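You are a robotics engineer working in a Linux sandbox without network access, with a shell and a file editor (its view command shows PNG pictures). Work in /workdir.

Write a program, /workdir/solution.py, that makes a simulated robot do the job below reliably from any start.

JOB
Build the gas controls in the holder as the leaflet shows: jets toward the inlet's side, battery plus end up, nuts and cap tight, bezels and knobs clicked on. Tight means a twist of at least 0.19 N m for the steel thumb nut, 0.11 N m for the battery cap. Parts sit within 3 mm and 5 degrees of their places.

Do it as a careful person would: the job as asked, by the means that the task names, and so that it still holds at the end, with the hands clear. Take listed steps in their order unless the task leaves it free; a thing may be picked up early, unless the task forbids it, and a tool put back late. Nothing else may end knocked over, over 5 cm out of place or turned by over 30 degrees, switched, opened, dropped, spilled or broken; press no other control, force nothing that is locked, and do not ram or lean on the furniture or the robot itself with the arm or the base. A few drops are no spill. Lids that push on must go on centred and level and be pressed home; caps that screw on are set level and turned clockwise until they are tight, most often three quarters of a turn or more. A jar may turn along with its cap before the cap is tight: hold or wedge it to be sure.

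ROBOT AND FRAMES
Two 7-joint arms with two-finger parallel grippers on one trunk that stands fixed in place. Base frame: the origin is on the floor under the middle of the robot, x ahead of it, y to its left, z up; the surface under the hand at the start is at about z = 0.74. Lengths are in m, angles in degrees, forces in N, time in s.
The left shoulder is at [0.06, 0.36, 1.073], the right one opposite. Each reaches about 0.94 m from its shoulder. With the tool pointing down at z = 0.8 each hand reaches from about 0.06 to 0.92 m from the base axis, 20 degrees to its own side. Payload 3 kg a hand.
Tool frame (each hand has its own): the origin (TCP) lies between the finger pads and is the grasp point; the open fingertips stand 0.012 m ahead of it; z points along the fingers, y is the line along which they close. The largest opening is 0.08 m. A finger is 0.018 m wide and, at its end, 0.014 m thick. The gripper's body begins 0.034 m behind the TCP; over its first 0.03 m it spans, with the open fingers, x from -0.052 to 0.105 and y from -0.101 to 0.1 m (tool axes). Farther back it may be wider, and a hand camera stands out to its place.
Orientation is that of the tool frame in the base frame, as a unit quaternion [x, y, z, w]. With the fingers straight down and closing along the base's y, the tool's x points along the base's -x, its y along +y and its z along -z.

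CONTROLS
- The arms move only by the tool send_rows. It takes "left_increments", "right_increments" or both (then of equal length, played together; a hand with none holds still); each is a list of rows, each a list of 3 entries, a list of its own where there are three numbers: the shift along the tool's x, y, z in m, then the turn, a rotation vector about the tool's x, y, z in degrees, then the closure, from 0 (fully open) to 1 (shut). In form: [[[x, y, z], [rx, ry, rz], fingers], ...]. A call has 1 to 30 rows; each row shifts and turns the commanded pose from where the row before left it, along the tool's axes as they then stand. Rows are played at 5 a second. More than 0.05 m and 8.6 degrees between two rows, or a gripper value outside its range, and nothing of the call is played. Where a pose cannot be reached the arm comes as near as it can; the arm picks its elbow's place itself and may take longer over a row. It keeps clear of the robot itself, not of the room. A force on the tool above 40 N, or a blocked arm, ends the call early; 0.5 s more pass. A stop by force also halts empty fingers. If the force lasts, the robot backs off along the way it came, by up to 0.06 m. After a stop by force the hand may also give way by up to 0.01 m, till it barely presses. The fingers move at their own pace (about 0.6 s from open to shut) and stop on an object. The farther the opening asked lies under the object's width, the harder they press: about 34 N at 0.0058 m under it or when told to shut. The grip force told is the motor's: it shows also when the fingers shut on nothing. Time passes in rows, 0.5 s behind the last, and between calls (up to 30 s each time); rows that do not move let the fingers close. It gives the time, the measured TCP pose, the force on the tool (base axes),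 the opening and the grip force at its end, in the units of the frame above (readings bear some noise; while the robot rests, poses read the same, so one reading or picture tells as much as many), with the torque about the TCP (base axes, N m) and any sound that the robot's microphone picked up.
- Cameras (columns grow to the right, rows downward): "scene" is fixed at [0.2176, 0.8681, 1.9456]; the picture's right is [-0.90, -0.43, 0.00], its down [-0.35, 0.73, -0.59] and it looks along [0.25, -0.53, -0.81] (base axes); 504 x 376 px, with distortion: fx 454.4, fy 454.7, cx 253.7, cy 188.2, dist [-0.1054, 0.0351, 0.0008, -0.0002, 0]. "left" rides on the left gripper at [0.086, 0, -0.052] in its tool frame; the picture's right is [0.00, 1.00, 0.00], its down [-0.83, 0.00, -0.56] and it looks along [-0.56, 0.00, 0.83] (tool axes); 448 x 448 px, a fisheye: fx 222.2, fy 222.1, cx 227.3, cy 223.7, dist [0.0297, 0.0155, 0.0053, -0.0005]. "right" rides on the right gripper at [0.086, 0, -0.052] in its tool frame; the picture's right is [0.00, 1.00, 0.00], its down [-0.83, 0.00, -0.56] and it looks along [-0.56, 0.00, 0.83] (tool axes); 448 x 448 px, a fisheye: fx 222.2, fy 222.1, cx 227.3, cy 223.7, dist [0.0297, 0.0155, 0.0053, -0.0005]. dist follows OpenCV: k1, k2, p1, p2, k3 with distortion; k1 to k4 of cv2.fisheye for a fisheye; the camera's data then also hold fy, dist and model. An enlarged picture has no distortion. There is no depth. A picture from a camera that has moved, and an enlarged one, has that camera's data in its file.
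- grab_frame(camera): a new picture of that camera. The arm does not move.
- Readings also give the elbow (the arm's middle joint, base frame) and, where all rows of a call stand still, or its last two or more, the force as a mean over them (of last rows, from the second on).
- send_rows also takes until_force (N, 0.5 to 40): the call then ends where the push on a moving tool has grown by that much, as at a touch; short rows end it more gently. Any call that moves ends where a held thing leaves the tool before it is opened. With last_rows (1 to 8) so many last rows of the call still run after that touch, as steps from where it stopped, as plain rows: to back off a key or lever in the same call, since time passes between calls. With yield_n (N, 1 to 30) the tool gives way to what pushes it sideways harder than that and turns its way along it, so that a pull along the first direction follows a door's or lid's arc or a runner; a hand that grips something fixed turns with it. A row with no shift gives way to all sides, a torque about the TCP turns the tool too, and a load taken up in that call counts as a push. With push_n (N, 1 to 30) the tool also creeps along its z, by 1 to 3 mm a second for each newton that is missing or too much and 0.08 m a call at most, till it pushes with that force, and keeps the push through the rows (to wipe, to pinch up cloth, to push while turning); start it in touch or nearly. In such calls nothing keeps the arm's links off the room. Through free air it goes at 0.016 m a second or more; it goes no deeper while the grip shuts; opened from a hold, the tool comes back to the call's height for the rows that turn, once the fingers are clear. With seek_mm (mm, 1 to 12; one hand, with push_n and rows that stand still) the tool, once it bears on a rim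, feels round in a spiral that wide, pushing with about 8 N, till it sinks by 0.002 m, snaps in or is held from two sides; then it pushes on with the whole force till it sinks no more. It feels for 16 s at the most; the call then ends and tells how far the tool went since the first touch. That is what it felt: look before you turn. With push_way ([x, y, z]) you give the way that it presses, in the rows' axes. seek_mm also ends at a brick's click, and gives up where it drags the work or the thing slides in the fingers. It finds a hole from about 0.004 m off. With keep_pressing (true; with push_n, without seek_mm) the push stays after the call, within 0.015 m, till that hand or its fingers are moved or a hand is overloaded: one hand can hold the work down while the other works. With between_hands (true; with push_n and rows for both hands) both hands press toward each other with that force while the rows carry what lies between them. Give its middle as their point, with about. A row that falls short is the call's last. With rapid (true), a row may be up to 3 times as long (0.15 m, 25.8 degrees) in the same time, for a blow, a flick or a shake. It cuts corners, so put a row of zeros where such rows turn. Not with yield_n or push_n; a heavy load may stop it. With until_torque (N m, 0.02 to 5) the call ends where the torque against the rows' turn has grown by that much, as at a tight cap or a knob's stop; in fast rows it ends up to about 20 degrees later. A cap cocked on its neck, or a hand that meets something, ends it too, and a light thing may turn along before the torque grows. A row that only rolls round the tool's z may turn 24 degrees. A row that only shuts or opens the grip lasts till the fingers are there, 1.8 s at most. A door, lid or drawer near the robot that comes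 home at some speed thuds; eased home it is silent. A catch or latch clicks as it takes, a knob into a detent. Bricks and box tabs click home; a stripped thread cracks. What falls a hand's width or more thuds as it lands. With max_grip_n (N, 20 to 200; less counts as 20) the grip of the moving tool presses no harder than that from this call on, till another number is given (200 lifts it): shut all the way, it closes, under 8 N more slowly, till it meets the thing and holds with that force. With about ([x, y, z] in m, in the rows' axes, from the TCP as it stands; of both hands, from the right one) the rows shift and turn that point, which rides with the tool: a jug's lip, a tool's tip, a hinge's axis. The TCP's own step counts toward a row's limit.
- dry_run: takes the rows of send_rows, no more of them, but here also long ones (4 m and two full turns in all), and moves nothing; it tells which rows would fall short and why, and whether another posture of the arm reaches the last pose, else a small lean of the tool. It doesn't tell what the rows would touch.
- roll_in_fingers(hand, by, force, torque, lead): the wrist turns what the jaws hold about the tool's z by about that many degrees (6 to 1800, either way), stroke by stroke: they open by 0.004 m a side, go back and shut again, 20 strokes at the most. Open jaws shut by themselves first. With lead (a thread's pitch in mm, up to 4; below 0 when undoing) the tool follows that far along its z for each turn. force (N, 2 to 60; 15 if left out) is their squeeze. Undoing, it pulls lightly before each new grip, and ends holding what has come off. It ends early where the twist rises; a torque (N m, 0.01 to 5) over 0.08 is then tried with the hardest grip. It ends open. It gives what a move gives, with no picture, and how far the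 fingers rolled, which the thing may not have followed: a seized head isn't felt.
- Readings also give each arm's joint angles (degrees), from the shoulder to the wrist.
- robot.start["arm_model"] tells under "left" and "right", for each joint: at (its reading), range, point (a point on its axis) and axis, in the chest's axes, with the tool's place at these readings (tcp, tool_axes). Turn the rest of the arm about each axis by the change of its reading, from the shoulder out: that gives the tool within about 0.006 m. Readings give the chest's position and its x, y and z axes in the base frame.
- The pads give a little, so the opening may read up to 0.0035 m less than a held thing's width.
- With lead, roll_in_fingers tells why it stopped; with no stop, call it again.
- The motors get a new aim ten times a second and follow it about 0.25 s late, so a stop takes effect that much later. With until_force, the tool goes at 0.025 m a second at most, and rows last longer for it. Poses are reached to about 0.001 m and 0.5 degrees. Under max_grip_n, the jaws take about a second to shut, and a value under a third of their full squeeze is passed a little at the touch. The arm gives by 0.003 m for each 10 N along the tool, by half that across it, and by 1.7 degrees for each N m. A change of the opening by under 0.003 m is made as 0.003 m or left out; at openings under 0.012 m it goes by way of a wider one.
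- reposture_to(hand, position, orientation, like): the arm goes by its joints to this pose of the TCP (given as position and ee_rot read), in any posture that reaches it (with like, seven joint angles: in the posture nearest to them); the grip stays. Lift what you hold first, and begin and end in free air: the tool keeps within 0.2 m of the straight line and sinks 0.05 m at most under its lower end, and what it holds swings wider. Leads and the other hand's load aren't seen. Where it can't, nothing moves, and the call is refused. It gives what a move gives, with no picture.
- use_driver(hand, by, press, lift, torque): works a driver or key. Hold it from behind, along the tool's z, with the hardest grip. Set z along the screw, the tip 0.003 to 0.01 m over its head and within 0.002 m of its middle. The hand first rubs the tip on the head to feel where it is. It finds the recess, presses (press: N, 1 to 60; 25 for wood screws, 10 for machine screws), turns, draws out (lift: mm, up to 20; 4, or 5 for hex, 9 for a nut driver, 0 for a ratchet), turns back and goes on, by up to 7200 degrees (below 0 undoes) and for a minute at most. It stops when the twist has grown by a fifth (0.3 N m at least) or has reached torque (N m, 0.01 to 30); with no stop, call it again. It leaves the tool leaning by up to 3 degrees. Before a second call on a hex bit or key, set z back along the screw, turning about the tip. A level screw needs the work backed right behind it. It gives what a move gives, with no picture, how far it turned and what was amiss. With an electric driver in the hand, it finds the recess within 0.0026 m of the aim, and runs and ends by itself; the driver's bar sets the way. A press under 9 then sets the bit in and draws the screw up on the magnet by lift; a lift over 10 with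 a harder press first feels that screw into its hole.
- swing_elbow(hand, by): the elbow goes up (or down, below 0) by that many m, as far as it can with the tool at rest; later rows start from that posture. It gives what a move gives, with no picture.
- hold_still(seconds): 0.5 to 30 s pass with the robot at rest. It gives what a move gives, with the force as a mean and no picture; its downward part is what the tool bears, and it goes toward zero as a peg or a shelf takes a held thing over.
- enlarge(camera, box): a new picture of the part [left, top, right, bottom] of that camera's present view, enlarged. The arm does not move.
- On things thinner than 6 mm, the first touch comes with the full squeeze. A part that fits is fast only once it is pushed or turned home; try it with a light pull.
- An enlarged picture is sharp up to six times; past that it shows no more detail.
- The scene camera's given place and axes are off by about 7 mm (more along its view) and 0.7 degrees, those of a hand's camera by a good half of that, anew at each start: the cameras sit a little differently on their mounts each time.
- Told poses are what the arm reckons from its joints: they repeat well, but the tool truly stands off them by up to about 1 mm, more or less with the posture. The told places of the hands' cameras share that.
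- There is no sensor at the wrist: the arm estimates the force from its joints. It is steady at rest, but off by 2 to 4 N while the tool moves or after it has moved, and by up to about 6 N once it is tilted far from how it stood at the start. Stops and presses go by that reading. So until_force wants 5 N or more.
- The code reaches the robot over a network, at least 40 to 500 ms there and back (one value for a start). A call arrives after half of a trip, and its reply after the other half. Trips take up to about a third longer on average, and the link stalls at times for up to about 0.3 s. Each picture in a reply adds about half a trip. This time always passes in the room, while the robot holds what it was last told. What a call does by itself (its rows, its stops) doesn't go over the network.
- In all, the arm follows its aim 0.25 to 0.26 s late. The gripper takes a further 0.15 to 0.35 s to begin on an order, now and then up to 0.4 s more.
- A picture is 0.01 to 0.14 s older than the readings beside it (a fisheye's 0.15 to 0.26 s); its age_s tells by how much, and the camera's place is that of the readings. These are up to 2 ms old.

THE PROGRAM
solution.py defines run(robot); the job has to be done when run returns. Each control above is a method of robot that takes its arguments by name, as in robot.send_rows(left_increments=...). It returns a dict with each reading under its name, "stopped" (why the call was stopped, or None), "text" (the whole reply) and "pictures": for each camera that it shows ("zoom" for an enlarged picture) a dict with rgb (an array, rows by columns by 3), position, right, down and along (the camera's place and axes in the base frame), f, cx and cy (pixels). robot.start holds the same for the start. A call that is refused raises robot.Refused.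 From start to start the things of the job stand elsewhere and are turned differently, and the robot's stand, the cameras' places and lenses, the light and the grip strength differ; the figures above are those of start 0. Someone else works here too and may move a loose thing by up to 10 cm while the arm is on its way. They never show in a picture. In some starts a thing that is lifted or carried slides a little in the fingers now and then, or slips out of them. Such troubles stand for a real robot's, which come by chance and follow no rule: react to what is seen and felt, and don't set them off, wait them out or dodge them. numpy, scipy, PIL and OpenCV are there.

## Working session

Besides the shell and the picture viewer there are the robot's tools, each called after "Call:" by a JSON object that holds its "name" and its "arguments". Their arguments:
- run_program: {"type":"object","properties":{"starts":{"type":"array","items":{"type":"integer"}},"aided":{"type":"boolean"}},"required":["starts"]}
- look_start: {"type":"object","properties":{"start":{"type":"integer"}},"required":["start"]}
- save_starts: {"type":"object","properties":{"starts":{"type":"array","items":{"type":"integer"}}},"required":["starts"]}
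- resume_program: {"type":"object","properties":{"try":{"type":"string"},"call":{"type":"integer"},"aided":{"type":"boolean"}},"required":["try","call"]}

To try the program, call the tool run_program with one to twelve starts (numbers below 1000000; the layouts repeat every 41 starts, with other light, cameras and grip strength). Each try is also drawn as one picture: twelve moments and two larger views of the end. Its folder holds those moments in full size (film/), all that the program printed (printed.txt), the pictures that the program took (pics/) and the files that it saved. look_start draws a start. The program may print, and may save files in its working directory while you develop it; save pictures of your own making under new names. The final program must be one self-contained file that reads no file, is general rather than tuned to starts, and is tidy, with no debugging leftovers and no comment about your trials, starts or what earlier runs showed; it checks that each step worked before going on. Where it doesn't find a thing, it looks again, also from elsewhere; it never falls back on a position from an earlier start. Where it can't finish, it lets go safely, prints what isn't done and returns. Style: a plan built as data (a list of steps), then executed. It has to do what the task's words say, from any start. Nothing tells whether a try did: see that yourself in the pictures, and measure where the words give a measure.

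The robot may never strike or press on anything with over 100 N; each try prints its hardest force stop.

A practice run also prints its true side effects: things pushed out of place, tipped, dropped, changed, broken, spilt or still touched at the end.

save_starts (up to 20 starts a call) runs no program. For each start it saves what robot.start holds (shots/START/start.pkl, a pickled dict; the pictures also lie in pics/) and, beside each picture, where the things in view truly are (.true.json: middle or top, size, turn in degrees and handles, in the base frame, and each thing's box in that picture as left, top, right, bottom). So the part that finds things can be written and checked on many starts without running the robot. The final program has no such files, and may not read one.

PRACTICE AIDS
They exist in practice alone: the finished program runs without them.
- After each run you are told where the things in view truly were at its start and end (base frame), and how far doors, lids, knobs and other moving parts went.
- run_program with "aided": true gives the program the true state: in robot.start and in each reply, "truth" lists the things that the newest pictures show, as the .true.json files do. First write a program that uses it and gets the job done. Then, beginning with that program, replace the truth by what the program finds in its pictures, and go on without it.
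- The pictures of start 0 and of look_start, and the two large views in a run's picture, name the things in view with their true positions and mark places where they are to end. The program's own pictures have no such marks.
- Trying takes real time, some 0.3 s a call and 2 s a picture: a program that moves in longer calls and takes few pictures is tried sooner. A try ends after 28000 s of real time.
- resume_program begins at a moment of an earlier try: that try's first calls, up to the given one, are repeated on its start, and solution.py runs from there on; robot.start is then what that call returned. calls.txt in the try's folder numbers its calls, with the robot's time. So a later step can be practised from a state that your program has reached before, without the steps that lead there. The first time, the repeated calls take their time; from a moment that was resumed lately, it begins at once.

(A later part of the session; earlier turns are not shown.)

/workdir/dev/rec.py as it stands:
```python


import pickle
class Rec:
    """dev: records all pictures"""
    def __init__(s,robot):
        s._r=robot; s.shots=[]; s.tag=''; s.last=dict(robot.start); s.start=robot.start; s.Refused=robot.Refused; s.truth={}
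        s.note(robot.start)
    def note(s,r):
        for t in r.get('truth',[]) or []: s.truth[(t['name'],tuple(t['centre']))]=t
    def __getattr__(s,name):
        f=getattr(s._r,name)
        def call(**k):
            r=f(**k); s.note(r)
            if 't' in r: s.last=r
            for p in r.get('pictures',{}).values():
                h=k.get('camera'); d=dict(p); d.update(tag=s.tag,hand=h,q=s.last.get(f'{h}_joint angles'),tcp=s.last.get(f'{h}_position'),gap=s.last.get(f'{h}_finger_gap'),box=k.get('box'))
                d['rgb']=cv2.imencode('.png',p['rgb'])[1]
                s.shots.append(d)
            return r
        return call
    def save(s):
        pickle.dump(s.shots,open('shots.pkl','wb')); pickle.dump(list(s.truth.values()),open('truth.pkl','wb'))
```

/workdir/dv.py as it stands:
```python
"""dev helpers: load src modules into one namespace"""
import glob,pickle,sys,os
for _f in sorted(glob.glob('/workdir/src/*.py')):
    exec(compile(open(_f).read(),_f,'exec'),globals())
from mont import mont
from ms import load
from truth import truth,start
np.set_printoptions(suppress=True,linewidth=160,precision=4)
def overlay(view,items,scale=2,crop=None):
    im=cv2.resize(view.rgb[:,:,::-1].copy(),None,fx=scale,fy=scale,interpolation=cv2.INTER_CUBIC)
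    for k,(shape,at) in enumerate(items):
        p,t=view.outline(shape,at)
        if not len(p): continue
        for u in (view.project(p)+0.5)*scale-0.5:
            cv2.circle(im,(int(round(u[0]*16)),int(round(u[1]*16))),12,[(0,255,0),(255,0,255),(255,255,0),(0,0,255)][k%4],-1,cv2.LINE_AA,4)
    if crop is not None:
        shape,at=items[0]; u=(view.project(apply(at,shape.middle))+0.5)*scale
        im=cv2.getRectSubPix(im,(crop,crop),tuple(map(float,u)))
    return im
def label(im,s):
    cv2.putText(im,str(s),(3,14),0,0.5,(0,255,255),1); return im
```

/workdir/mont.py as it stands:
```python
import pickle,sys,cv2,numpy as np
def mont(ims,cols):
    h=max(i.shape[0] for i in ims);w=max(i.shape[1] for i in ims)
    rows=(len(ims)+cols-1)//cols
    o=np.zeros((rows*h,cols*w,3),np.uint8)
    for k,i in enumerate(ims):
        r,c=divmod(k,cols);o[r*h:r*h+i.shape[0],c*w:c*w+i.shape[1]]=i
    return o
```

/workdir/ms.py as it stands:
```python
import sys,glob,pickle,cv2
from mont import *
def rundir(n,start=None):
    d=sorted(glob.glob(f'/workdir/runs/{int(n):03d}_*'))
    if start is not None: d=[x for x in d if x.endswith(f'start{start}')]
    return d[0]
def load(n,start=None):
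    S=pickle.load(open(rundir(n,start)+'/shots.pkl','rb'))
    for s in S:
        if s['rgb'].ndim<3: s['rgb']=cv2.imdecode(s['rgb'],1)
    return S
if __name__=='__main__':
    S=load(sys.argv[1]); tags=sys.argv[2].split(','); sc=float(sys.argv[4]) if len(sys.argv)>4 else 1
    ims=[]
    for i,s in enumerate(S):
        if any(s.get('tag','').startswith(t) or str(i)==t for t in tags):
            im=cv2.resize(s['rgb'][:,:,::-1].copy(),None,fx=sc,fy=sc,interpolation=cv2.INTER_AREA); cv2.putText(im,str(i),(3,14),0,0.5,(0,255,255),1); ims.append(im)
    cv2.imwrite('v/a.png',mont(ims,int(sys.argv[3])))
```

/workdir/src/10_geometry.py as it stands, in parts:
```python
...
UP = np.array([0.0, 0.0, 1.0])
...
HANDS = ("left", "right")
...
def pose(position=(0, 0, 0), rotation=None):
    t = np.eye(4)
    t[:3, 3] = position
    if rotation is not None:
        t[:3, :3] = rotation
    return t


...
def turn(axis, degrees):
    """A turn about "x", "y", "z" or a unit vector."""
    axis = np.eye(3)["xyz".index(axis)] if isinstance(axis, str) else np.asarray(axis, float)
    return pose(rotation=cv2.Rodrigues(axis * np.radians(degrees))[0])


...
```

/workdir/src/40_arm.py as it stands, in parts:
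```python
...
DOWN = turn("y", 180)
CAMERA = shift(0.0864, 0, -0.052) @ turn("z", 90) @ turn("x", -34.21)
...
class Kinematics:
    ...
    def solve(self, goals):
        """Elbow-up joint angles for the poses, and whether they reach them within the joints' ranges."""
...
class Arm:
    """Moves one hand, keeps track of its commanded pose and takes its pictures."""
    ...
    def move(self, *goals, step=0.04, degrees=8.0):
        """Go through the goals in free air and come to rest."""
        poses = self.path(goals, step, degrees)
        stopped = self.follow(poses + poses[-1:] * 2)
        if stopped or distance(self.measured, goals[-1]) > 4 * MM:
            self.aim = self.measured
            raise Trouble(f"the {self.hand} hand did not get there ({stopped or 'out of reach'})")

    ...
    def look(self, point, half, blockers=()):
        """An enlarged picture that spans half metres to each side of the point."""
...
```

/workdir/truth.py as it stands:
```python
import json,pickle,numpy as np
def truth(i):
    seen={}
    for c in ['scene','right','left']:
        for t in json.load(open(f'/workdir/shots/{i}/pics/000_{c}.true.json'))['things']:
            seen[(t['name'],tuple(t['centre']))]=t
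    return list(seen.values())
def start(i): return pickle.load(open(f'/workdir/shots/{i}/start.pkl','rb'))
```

View /workdir/v/a.png

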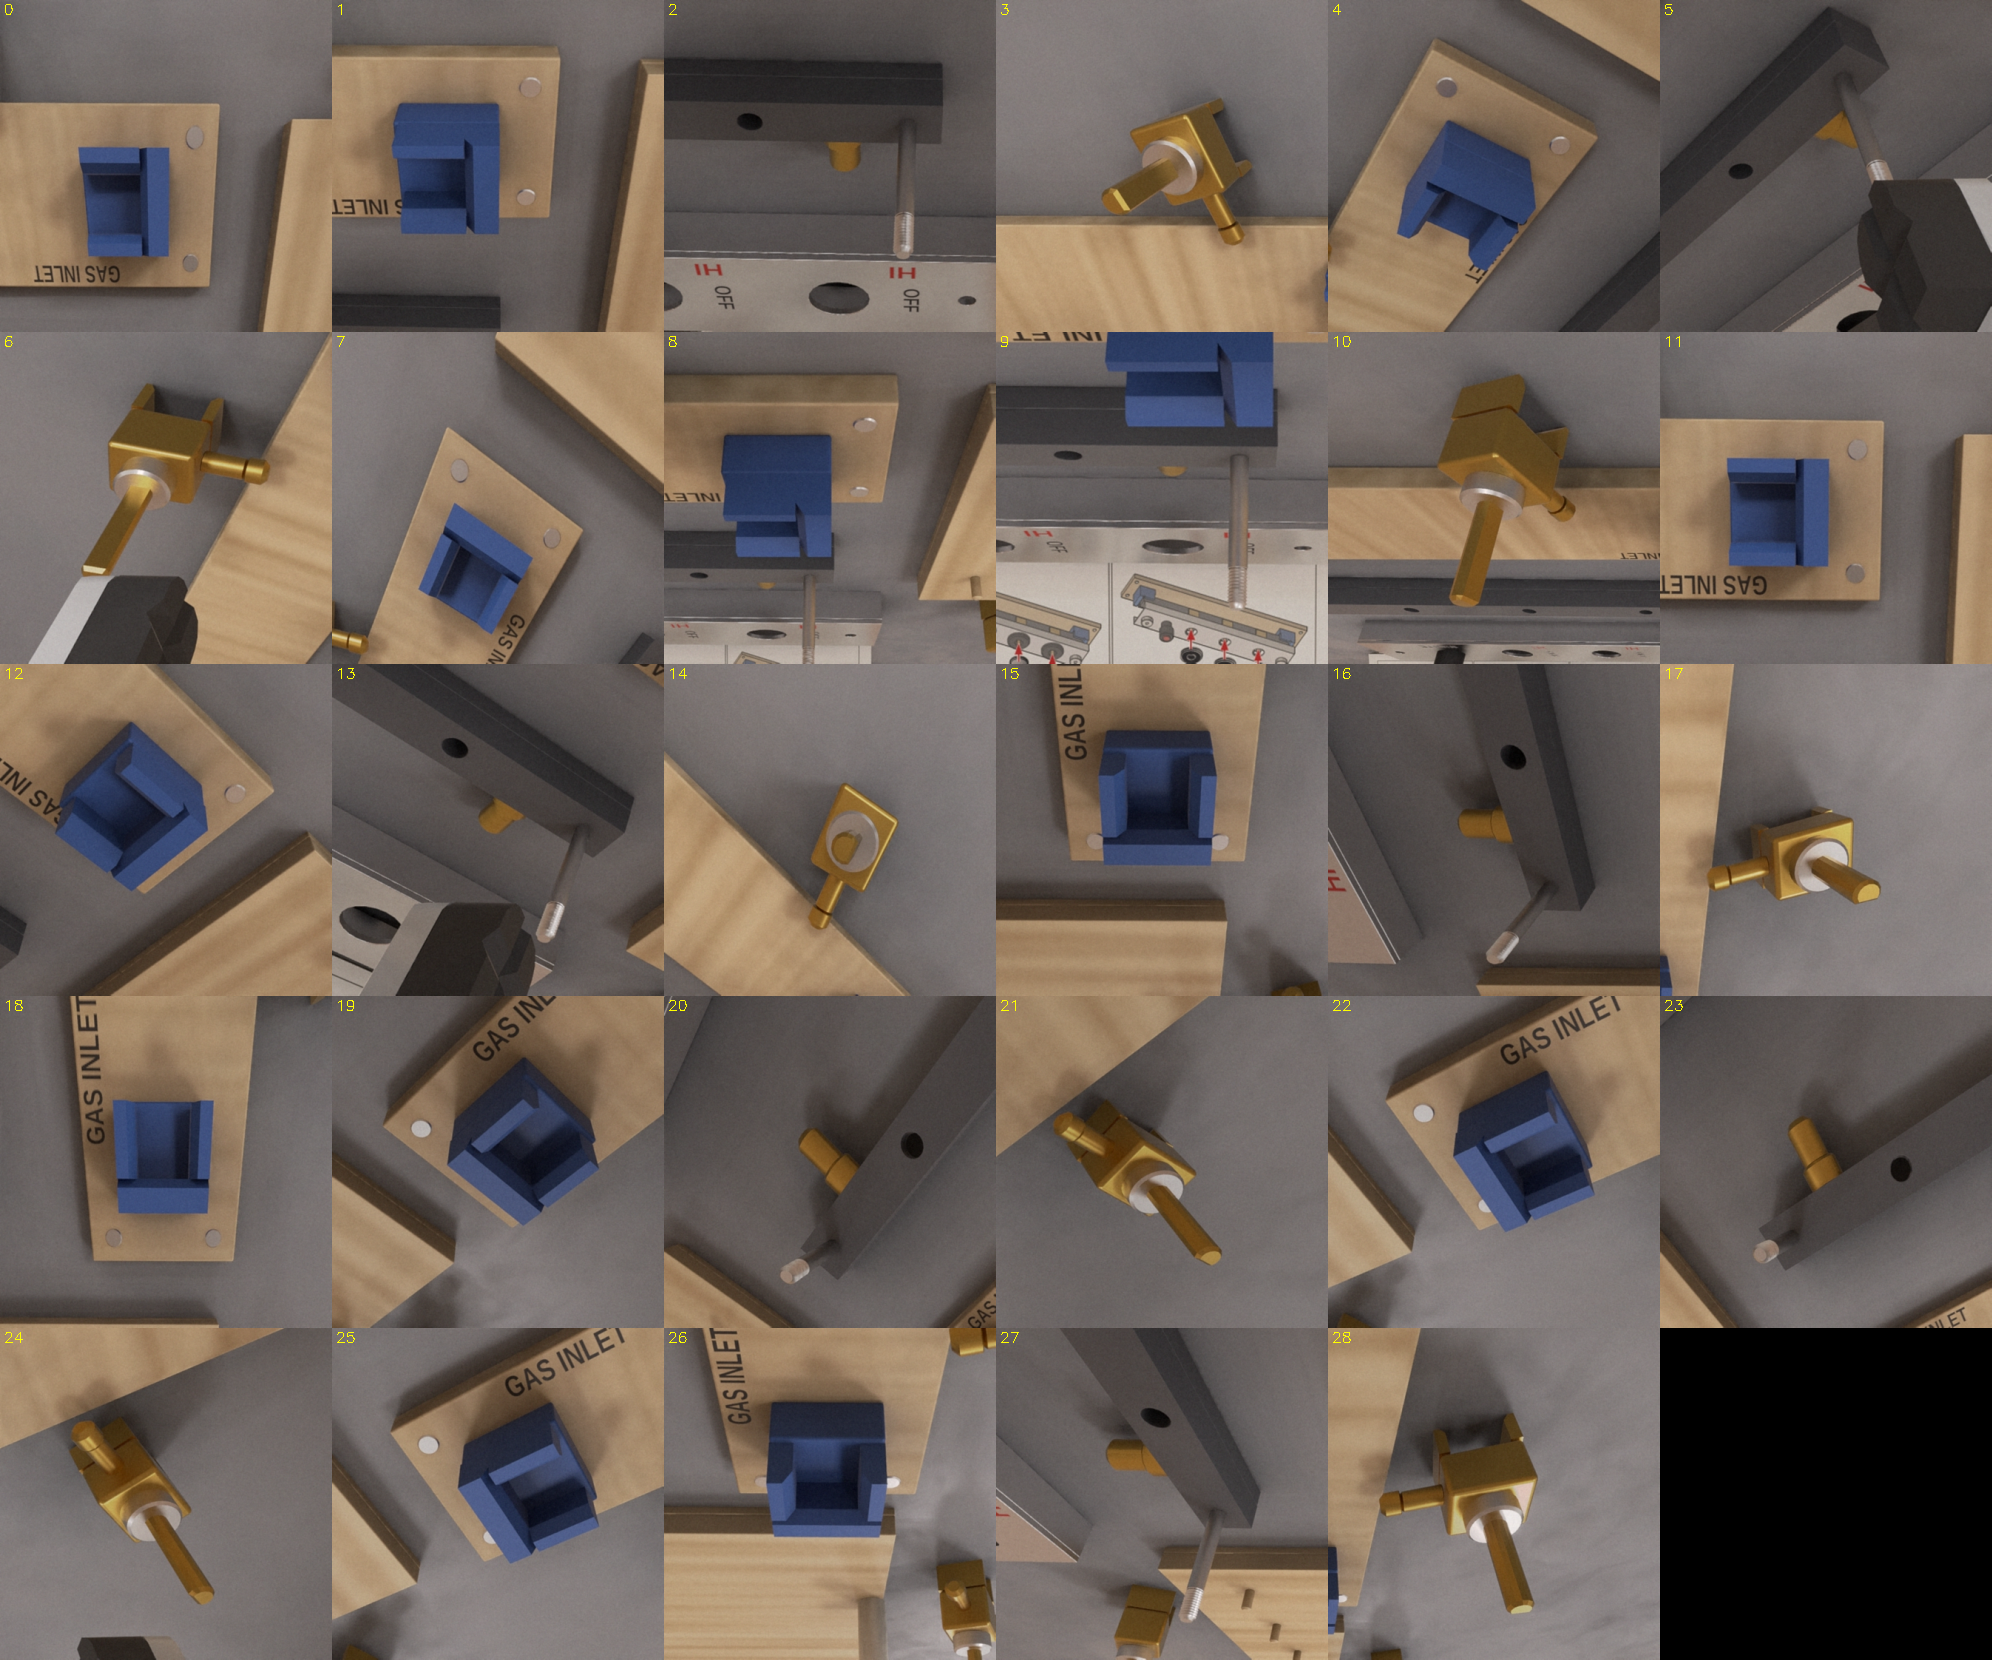

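```bash
cd /workdir; sed -i 's|^def rundir(n,start=None):|def rundir(n,start=None):\n    if ":" in str(n): n,start=str(n).split(":")|' ms.py; rm v/a.png; ./py ms.py 7:5 tile 6 0.7; stat -c '%y %n' runs/007*/printed.txt;  ./py - <<'E'
from dv import *
S=load('7:5')
print([np.round(s['q']).astype(int).tolist() for s in S if s['tag']=='seat'])
E
```

```text
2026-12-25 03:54:34.662278006 +0000 runs/007_start0/printed.txt
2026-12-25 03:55:22.114590182 +0000 runs/007_start11/printed.txt
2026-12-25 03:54:36.877575660 +0000 runs/007_start5/printed.txt
[[15, 34, 2, 86, -2, 60, 18], [41, 12, -22, 142, -49, 5, 68], [13, 49, 4, 62, 4, 93, 16], [3, 19, 14, 117, -7, 44, -50], [-4, 25, 25, 108, -13, 50, -113], [28, 23, -6, 110, 3, 48, 90], [14, 30, 2, 93, -1, 58, 16], [44, 9, -29, 146, -54, 3, 70], [14, 44, 0, 72, 6, 89, 12], [5, 16, 8, 122, -4, 43, -54], [-1, 20, 19, 113, -9, 48, -118], [28, 19, -8, 115, 4, 46, 88]]
```

View /workdir/v/a.png

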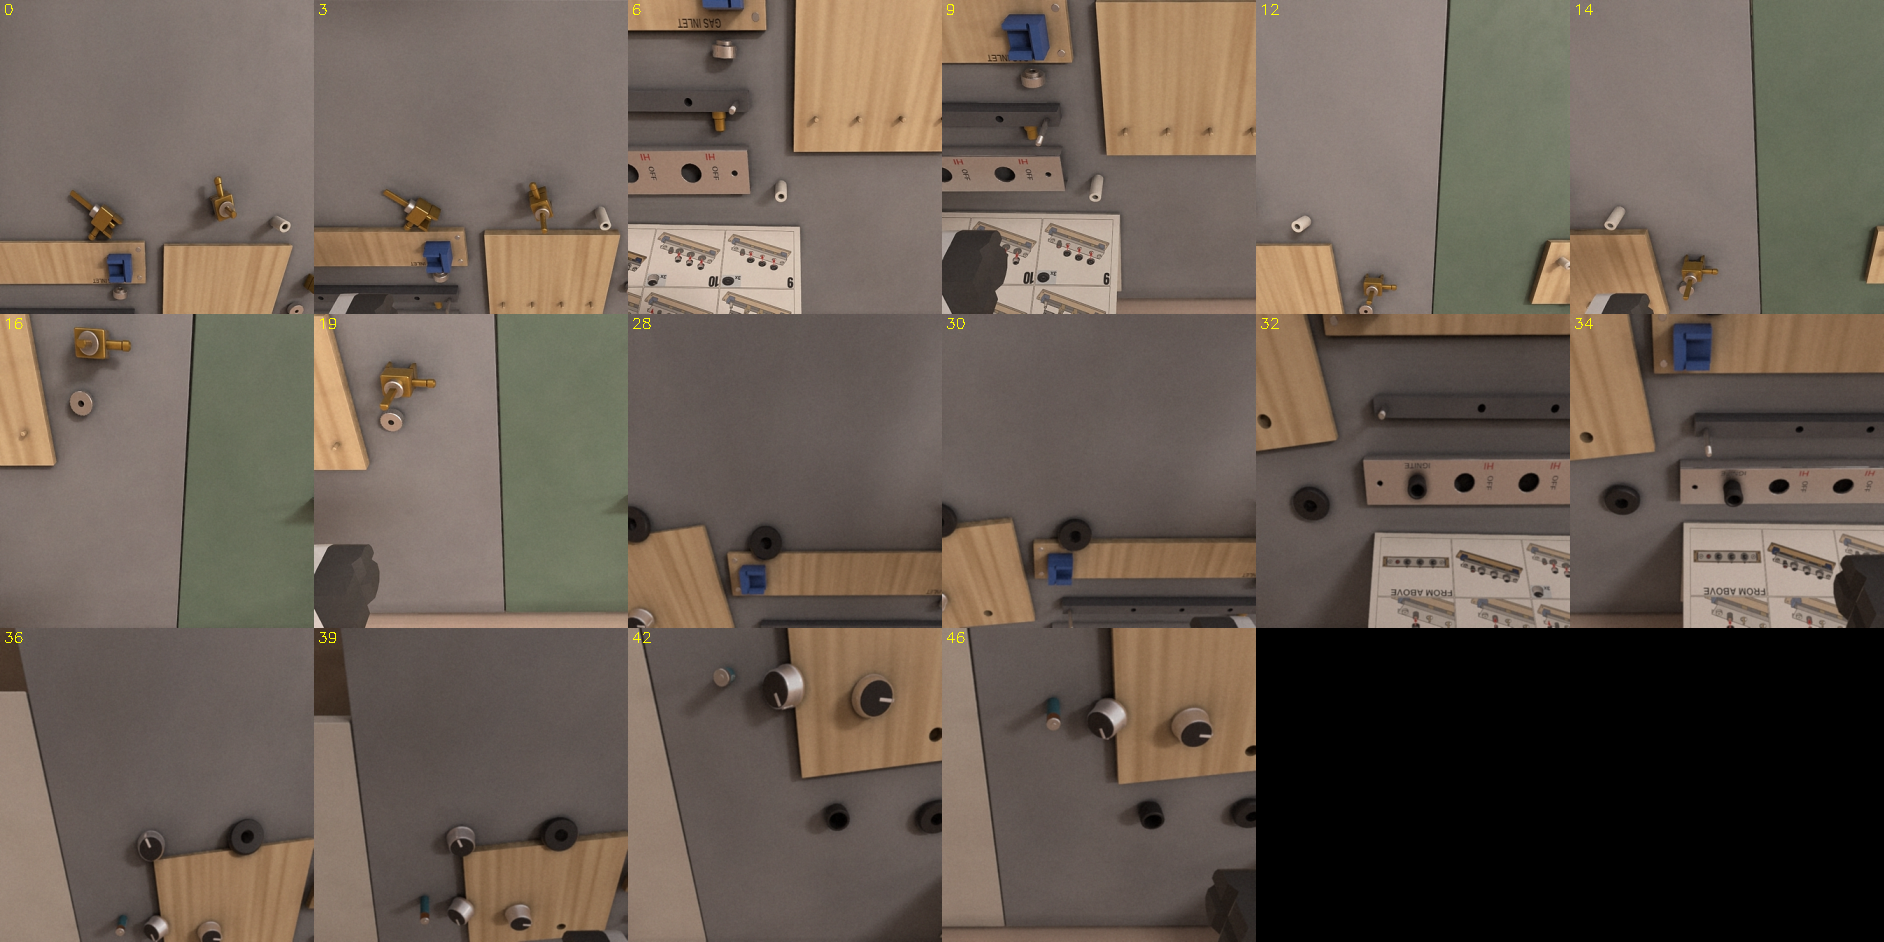

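```bash
cd /workdir
cat > dev/e5.py <<'E'
def sight(target,yaw,lean,ang,dist):
    R=turn('z',yaw)@turn('y',-lean)@DOWN
    d=R[:3,:3]@np.array([-np.sin(np.radians(ang)),0,np.cos(np.radians(ang))])
    return pose(np.array(target)-d*dist-R[:3,:3]@CAMERA[:3,3])@R
JOBS={0.75:dict(left=[('nut',(0.673,0.557,0.747),0.02),('spacer',(0.748,0.559,0.758),0.026),('stripL',(0.852,0.26,0.755),0.055),('seat',(0.64,0.258,0.77),0.05),('manL',(0.742,0.24,0.775),0.05)],
   right=[('knob',(0.695,-0.196,0.767),0.03),('bezel',(0.626,-0.277,0.761),0.032),('bezelT',(0.584,-0.202,0.751),0.032),('cap',(0.757,-0.137,0.767),0.025),('battery',(0.474,-0.168,0.765),0.032),('stripR',(0.848,-0.005,0.762),0.055),('seat',(0.64,-0.068,0.77),0.05),('manR',(0.737,-0.03,0.775),0.05)]),
 0.752:dict(left=[('valve',(0.568,0.115,0.752),0.05),('nut',(0.69,0.148,0.752),0.02)],right=[('cap',(0.83,-0.335,0.752),0.04)]),
 0.691:dict(left=[],right=[]),0.751:dict(left=[],right=[])}
def run(robot):
    robot=Rec(robot)
    T=list(robot.truth.values())
    job=JOBS[T[0]['centre'][0]]
    for t in T:
        if 'knob' in t['name'] and t['tilt']>80: job['right'].append(('knob',t['centre'],0.03))
    A={h:Arm(robot,h) for h in HANDS}
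    park={h:pose((0.3,s*0.5,1.1))@DOWN for h,s in zip(HANDS,(1,-1))}
    A['right'].move(park['right'])
    for h in HANDS:
        a=A[h]; s=1 if h=='left' else -1
        for name,P,half in job[h]:
            far=P[0]>0.78; n=0
            for yaw,lean,ang in ((0,-20,22),(0,25,34),(-80,25,30),(-150,20,30),(70,25,30),(-40,0,34),(40,0,34),(0,0,10)):
                G=sight(P,yaw*s,lean,ang,0.22 if not far else 0.25)
                q,ok=a.kinematics.solve([G])
                if not ok[0] or n>=5 or (far and abs(yaw)>45 and abs(P[1]-0.12)<0.3) or G[2,3]<0.83: continue
                try:
                    up=a.aim.copy(); up[2,3]=max(up[2,3],0.93); G2=G.copy(); G2[2,3]=max(G[2,3],0.93)
                    a.move(up,G2,G); robot.tag=name; a.look(P,half); robot.shots[-1]['P']=P; n+=1
                except Trouble as e: print(e,name,yaw,lean)
        a.move(pose(a.aim[:3,3]+0.1*UP)@DOWN,park[h])
    robot.save()
E
./build dev/rec.py dev/e5.py
```

```text
509 solution.py
```

Call:
{"name": "run_program", "arguments": {"starts": [0,5,10,16], "aided": true}}

```text
start 0: the program ran to its end; ended at 278 s after 124 calls; force stops 0; side effects: none; picture: runs/008_start0/film.png
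truly, at the start (base frame, m): gas manifold middle [0.75, 0.1, 0.774], turned -91.0 degrees; control strip middle [0.85, 0.124, 0.762], turned -91.0 degrees; gas valve middle [0.582, 0.19, 0.779], turned -75.0 degrees; gas valve middle [0.569, 0.381, 0.779], turned -159.0 degrees; gas valve middle [0.841, 0.397, 0.779], turned -25.0 degrees; white spacer middle [0.748, 0.559, 0.758], turned -175.0 degrees; white spacer middle [0.615, 0.399, 0.772], turned 92.0 degrees; teal battery middle [0.474, -0.168, 0.765], turned 164.0 degrees; black bezel middle [0.584, -0.202, 0.751], turned 80.0 degrees; small silver knob middle [0.587, -0.406, 0.753], turned -74.0 degrees; black bezel middle [0.626, -0.277, 0.761], turned -7.0 degrees; small silver knob middle [0.695, -0.196, 0.767], turned -172.0 degrees; black bezel middle [0.586, -0.062, 0.75], turned 46.0 degrees; small silver knob middle [0.711, -0.37, 0.76], turned 170.0 degrees; steel thumb nut middle [0.673, 0.557, 0.747], turned 66.0 degrees; steel thumb nut middle [0.603, 0.562, 0.747], turned 17.0 degrees
truly, at the end (base frame, m): gas manifold middle [0.75, 0.1, 0.774], turned -91.0 degrees; control strip middle [0.85, 0.124, 0.762], turned -91.0 degrees; gas valve middle [0.582, 0.19, 0.779], turned -75.0 degrees; gas valve middle [0.569, 0.381, 0.779], turned -159.0 degrees; gas valve middle [0.841, 0.397, 0.779], turned -25.0 degrees; white spacer middle [0.748, 0.559, 0.758], turned -175.0 degrees; white spacer middle [0.615, 0.399, 0.772], turned 92.0 degrees; teal battery middle [0.474, -0.168, 0.765], turned 164.0 degrees; black bezel middle [0.584, -0.202, 0.751], turned 80.0 degrees; small silver knob middle [0.587, -0.406, 0.753], turned -74.0 degrees; black bezel middle [0.626, -0.277, 0.761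], turned -7.0 degrees; small silver knob middle [0.695, -0.196, 0.767], turned -172.0 degrees; black bezel middle [0.586, -0.062, 0.75], turned 46.0 degrees; small silver knob middle [0.711, -0.37, 0.76], turned 170.0 degrees; steel thumb nut middle [0.673, 0.557, 0.747], turned 66.0 degrees; steel thumb nut middle [0.603, 0.562, 0.747], turned 17.0 degrees

start 5: the program ran to its end; ended at 80 s after 34 calls; force stops 0; side effects: none; picture: runs/008_start5/film.png
truly, at the start (base frame, m): gas manifold middle [0.752, -0.002, 0.774], turned -90.0 degrees; control strip middle [0.824, -0.013, 0.762], turned -90.0 degrees; gas valve middle [0.568, 0.115, 0.752], turned 57.0 degrees; gas valve middle [0.675, 0.498, 0.779], turned -3.0 degrees; gas valve middle [0.54, 0.299, 0.779], turned 111.0 degrees; white spacer middle [0.85, 0.206, 0.758], turned -11.0 degrees; white spacer middle [0.575, 0.39, 0.758], turned -138.0 degrees; teal battery middle [0.696, -0.53, 0.765], turned -171.0 degrees; black bezel middle [0.858, -0.268, 0.747], turned -20.0 degrees; small silver knob middle [0.707, -0.474, 0.762], turned -158.0 degrees; black bezel middle [0.563, -0.345, 0.751], turned 55.0 degrees; small silver knob middle [0.715, -0.38, 0.767], turned -96.0 degrees; black bezel middle [0.589, -0.159, 0.75], turned -136.0 degrees; small silver knob middle [0.575, -0.479, 0.753], turned 26.0 degrees; steel thumb nut middle [0.729, 0.466, 0.747], turned -54.0 degrees; steel thumb nut middle [0.69, 0.148, 0.752], turned 87.0 degrees
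truly, at the end (base frame, m): gas manifold middle [0.752, -0.002, 0.774], turned -90.0 degrees; control strip middle [0.824, -0.013, 0.762], turned -90.0 degrees; gas valve middle [0.568, 0.115, 0.752], turned 57.0 degrees; gas valve middle [0.675, 0.498, 0.779], turned -3.0 degrees; gas valve middle [0.54, 0.299, 0.779], turned 111.0 degrees; white spacer middle [0.85, 0.206, 0.758], turned -11.0 degrees; white spacer middle [0.575, 0.39, 0.758], turned -138.0 degrees; teal battery middle [0.696, -0.53, 0.765], turned -171.0 degrees; black bezel middle [0.858, -0.268, 0.747], turned -20.0 degrees; small silver knob middle [0.707, -0.474, 0.762], turned -158.0 degrees; black bezel middle [0.563, -0.345, 0.751], turned 55.0 degrees; small silver knob middle [0.715, -0.38, 0.767], turned -96.0 degrees; black bezel middle [0.589, -0.159, 0.75], turned -136.0 degrees; small silver knob middle [0.575, -0.479, 0.753], turned 26.0 degrees; steel thumb nut middle [0.729, 0.466, 0.747], turned -54.0 degrees; steel thumb nut middle [0.69, 0.148, 0.752], turned 87.0 degrees

start 10: the program ran to its end; ended at 42 s after 14 calls; force stops 0; side effects: none; picture: runs/008_start10/film.png
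truly, at the start (base frame, m): gas manifold middle [0.691, 0.045, 0.774], turned -86.0 degrees; control strip middle [0.794, 0.019, 0.762], turned -93.0 degrees; gas valve middle [0.628, 0.515, 0.779], turned 171.0 degrees; gas valve middle [0.782, 0.255, 0.779], turned 120.0 degrees; gas valve middle [0.753, 0.515, 0.779], turned -43.0 degrees; white spacer middle [0.588, 0.491, 0.747], turned 167.0 degrees; white spacer middle [0.594, 0.127, 0.77], turned 155.0 degrees; teal battery middle [0.522, -0.361, 0.765], turned 99.0 degrees; black bezel middle [0.83, -0.274, 0.747], turned 96.0 degrees; small silver knob middle [0.585, 0.0, 0.765], turned -99.0 degrees; black bezel middle [0.716, -0.235, 0.761], turned 79.0 degrees; small silver knob middle [0.528, -0.089, 0.753], turned 145.0 degrees; black bezel middle [0.628, -0.181, 0.761], turned -154.0 degrees; small silver knob middle [0.736, -0.475, 0.753], turned 92.0 degrees; steel thumb nut middle [0.822, 0.342, 0.747], turned -49.0 degrees; steel thumb nut middle [0.769, 0.441, 0.747], turned 4.0 degrees
truly, at the end (base frame, m): gas manifold middle [0.691, 0.045, 0.774], turned -86.0 degrees; control strip middle [0.794, 0.019, 0.762], turned -93.0 degrees; gas valve middle [0.628, 0.515, 0.779], turned 171.0 degrees; gas valve middle [0.782, 0.255, 0.779], turned 120.0 degrees; gas valve middle [0.753, 0.515, 0.779], turned -43.0 degrees; white spacer middle [0.588, 0.491, 0.747], turned 167.0 degrees; white spacer middle [0.594, 0.127, 0.77], turned 155.0 degrees; teal battery middle [0.522, -0.361, 0.765], turned 99.0 degrees; black bezel middle [0.83, -0.274, 0.747], turned 96.0 degrees; small silver knob middle [0.585, 0.0, 0.765], turned -99.0 degrees; black bezel middle [0.716, -0.235, 0.761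], turned 79.0 degrees; small silver knob middle [0.528, -0.089, 0.753], turned 145.0 degrees; black bezel middle [0.628, -0.181, 0.761], turned -154.0 degrees; small silver knob middle [0.736, -0.475, 0.753], turned 92.0 degrees; steel thumb nut middle [0.822, 0.342, 0.747], turned -49.0 degrees; steel thumb nut middle [0.769, 0.441, 0.747], turned 4.0 degrees

start 16: the program ran to its end; ended at 38 s after 13 calls; force stops 0; side effects: none; picture: runs/008_start16/film.png
truly, at the start (base frame, m): gas manifold middle [0.751, 0.073, 0.774], turned -89.0 degrees; control strip middle [0.836, 0.063, 0.762], turned -89.0 degrees; gas valve middle [0.649, 0.386, 0.793], turned 17.0 degrees; gas valve middle [0.665, 0.168, 0.791], turned -117.0 degrees; gas valve middle [0.877, 0.442, 0.752], turned -158.0 degrees; white spacer middle [0.784, 0.298, 0.758], turned 56.0 degrees; white spacer middle [0.818, 0.571, 0.758], turned -41.0 degrees; teal battery middle [0.835, -0.173, 0.765], turned 13.0 degrees; black bezel middle [0.536, 0.005, 0.747], turned -34.0 degrees; small silver knob middle [0.854, -0.297, 0.759], turned -89.0 degrees; black bezel middle [0.77, -0.164, 0.761], turned 165.0 degrees; small silver knob middle [0.626, 0.031, 0.765], turned -148.0 degrees; black bezel middle [0.545, -0.319, 0.747], turned 98.0 degrees; small silver knob middle [0.899, -0.187, 0.753], turned -101.0 degrees; steel thumb nut middle [0.669, 0.555, 0.747], turned 127.0 degrees; steel thumb nut middle [0.554, 0.412, 0.747], turned -106.0 degrees
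truly, at the end (base frame, m): gas manifold middle [0.751, 0.073, 0.774], turned -89.0 degrees; control strip middle [0.836, 0.063, 0.762], turned -89.0 degrees; gas valve middle [0.649, 0.386, 0.793], turned 17.0 degrees; gas valve middle [0.665, 0.168, 0.791], turned -117.0 degrees; gas valve middle [0.877, 0.442, 0.752], turned -158.0 degrees; white spacer middle [0.784, 0.298, 0.758], turned 56.0 degrees; white spacer middle [0.818, 0.571, 0.758], turned -41.0 degrees; teal battery middle [0.835, -0.173, 0.765], turned 13.0 degrees; black bezel middle [0.536, 0.005, 0.747], turned -34.0 degrees; small silver knob middle [0.854, -0.297, 0.759], turned -89.0 degrees; black bezel middle [0.77, -0.164, 0.761], turned 165.0 degrees; small silver knob middle [0.626, 0.031, 0.765], turned -148.0 degrees; black bezel middle [0.545, -0.319, 0.747], turned 98.0 degrees; small silver knob middle [0.899, -0.187, 0.753], turned -101.0 degrees; steel thumb nut middle [0.669, 0.555, 0.747], turned 127.0 degrees; steel thumb nut middle [0.554, 0.412, 0.747], turned -106.0 degrees
```

```bash
cd /workdir; ./py - <<'E'
from dv import *
ims=[]
for st in (5,10,16):
    S=load(f'8:{st}')
    for i,s in enumerate(S):
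        ims.append(label(cv2.resize(s['rgb'][:,:,::-1].copy(),None,fx=0.7,fy=0.7,interpolation=cv2.INTER_AREA),f'{st}:{i}'))
S=load('8:0')
print([(i,s['tag']) for i,s in enumerate(S)])
for tag in ('battery','bezelT','cap'):
    for i,s in [(i,s) for i,s in enumerate(S) if s['tag']==tag][1:3]:
        ims.append(label(cv2.resize(s['rgb'][:,:,::-1].copy(),None,fx=0.7,fy=0.7,interpolation=cv2.INTER_AREA),f'0:{i}'))
cv2.imwrite('v/a.png',mont(ims,6))
E
```

```text
[(0, 'nut'), (1, 'nut'), (2, 'nut'), (3, 'nut'), (4, 'nut'), (5, 'spacer'), (6, 'spacer'), (7, 'spacer'), (8, 'spacer'), (9, 'spacer'), (10, 'stripL'), (11, 'stripL'), (12, 'stripL'), (13, 'seat'), (14, 'seat'), (15, 'seat'), (16, 'seat'), (17, 'seat'), (18, 'manL'), (19, 'manL'), (20, 'manL'), (21, 'manL'), (22, 'manL'), (23, 'knob'), (24, 'knob'), (25, 'knob'), (26, 'knob'), (27, 'knob'), (28, 'bezel'), (29, 'bezel'), (30, 'bezel'), (31, 'bezel'), (32, 'bezel'), (33, 'bezelT'), (34, 'bezelT'), (35, 'bezelT'), (36, 'bezelT'), (37, 'bezelT'), (38, 'cap'), (39, 'cap'), (40, 'cap'), (41, 'cap'), (42, 'cap'), (43, 'battery'), (44, 'battery'), (45, 'battery'), (46, 'battery'), (47, 'battery'), (48, 'stripR'), (49, 'seat'), (50, 'seat'), (51, 'seat'), (52, 'seat'), (53, 'seat'), (54, 'manR'), (55, 'manR'), (56, 'manR'), (57, 'manR'), (58, 'manR')]
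```

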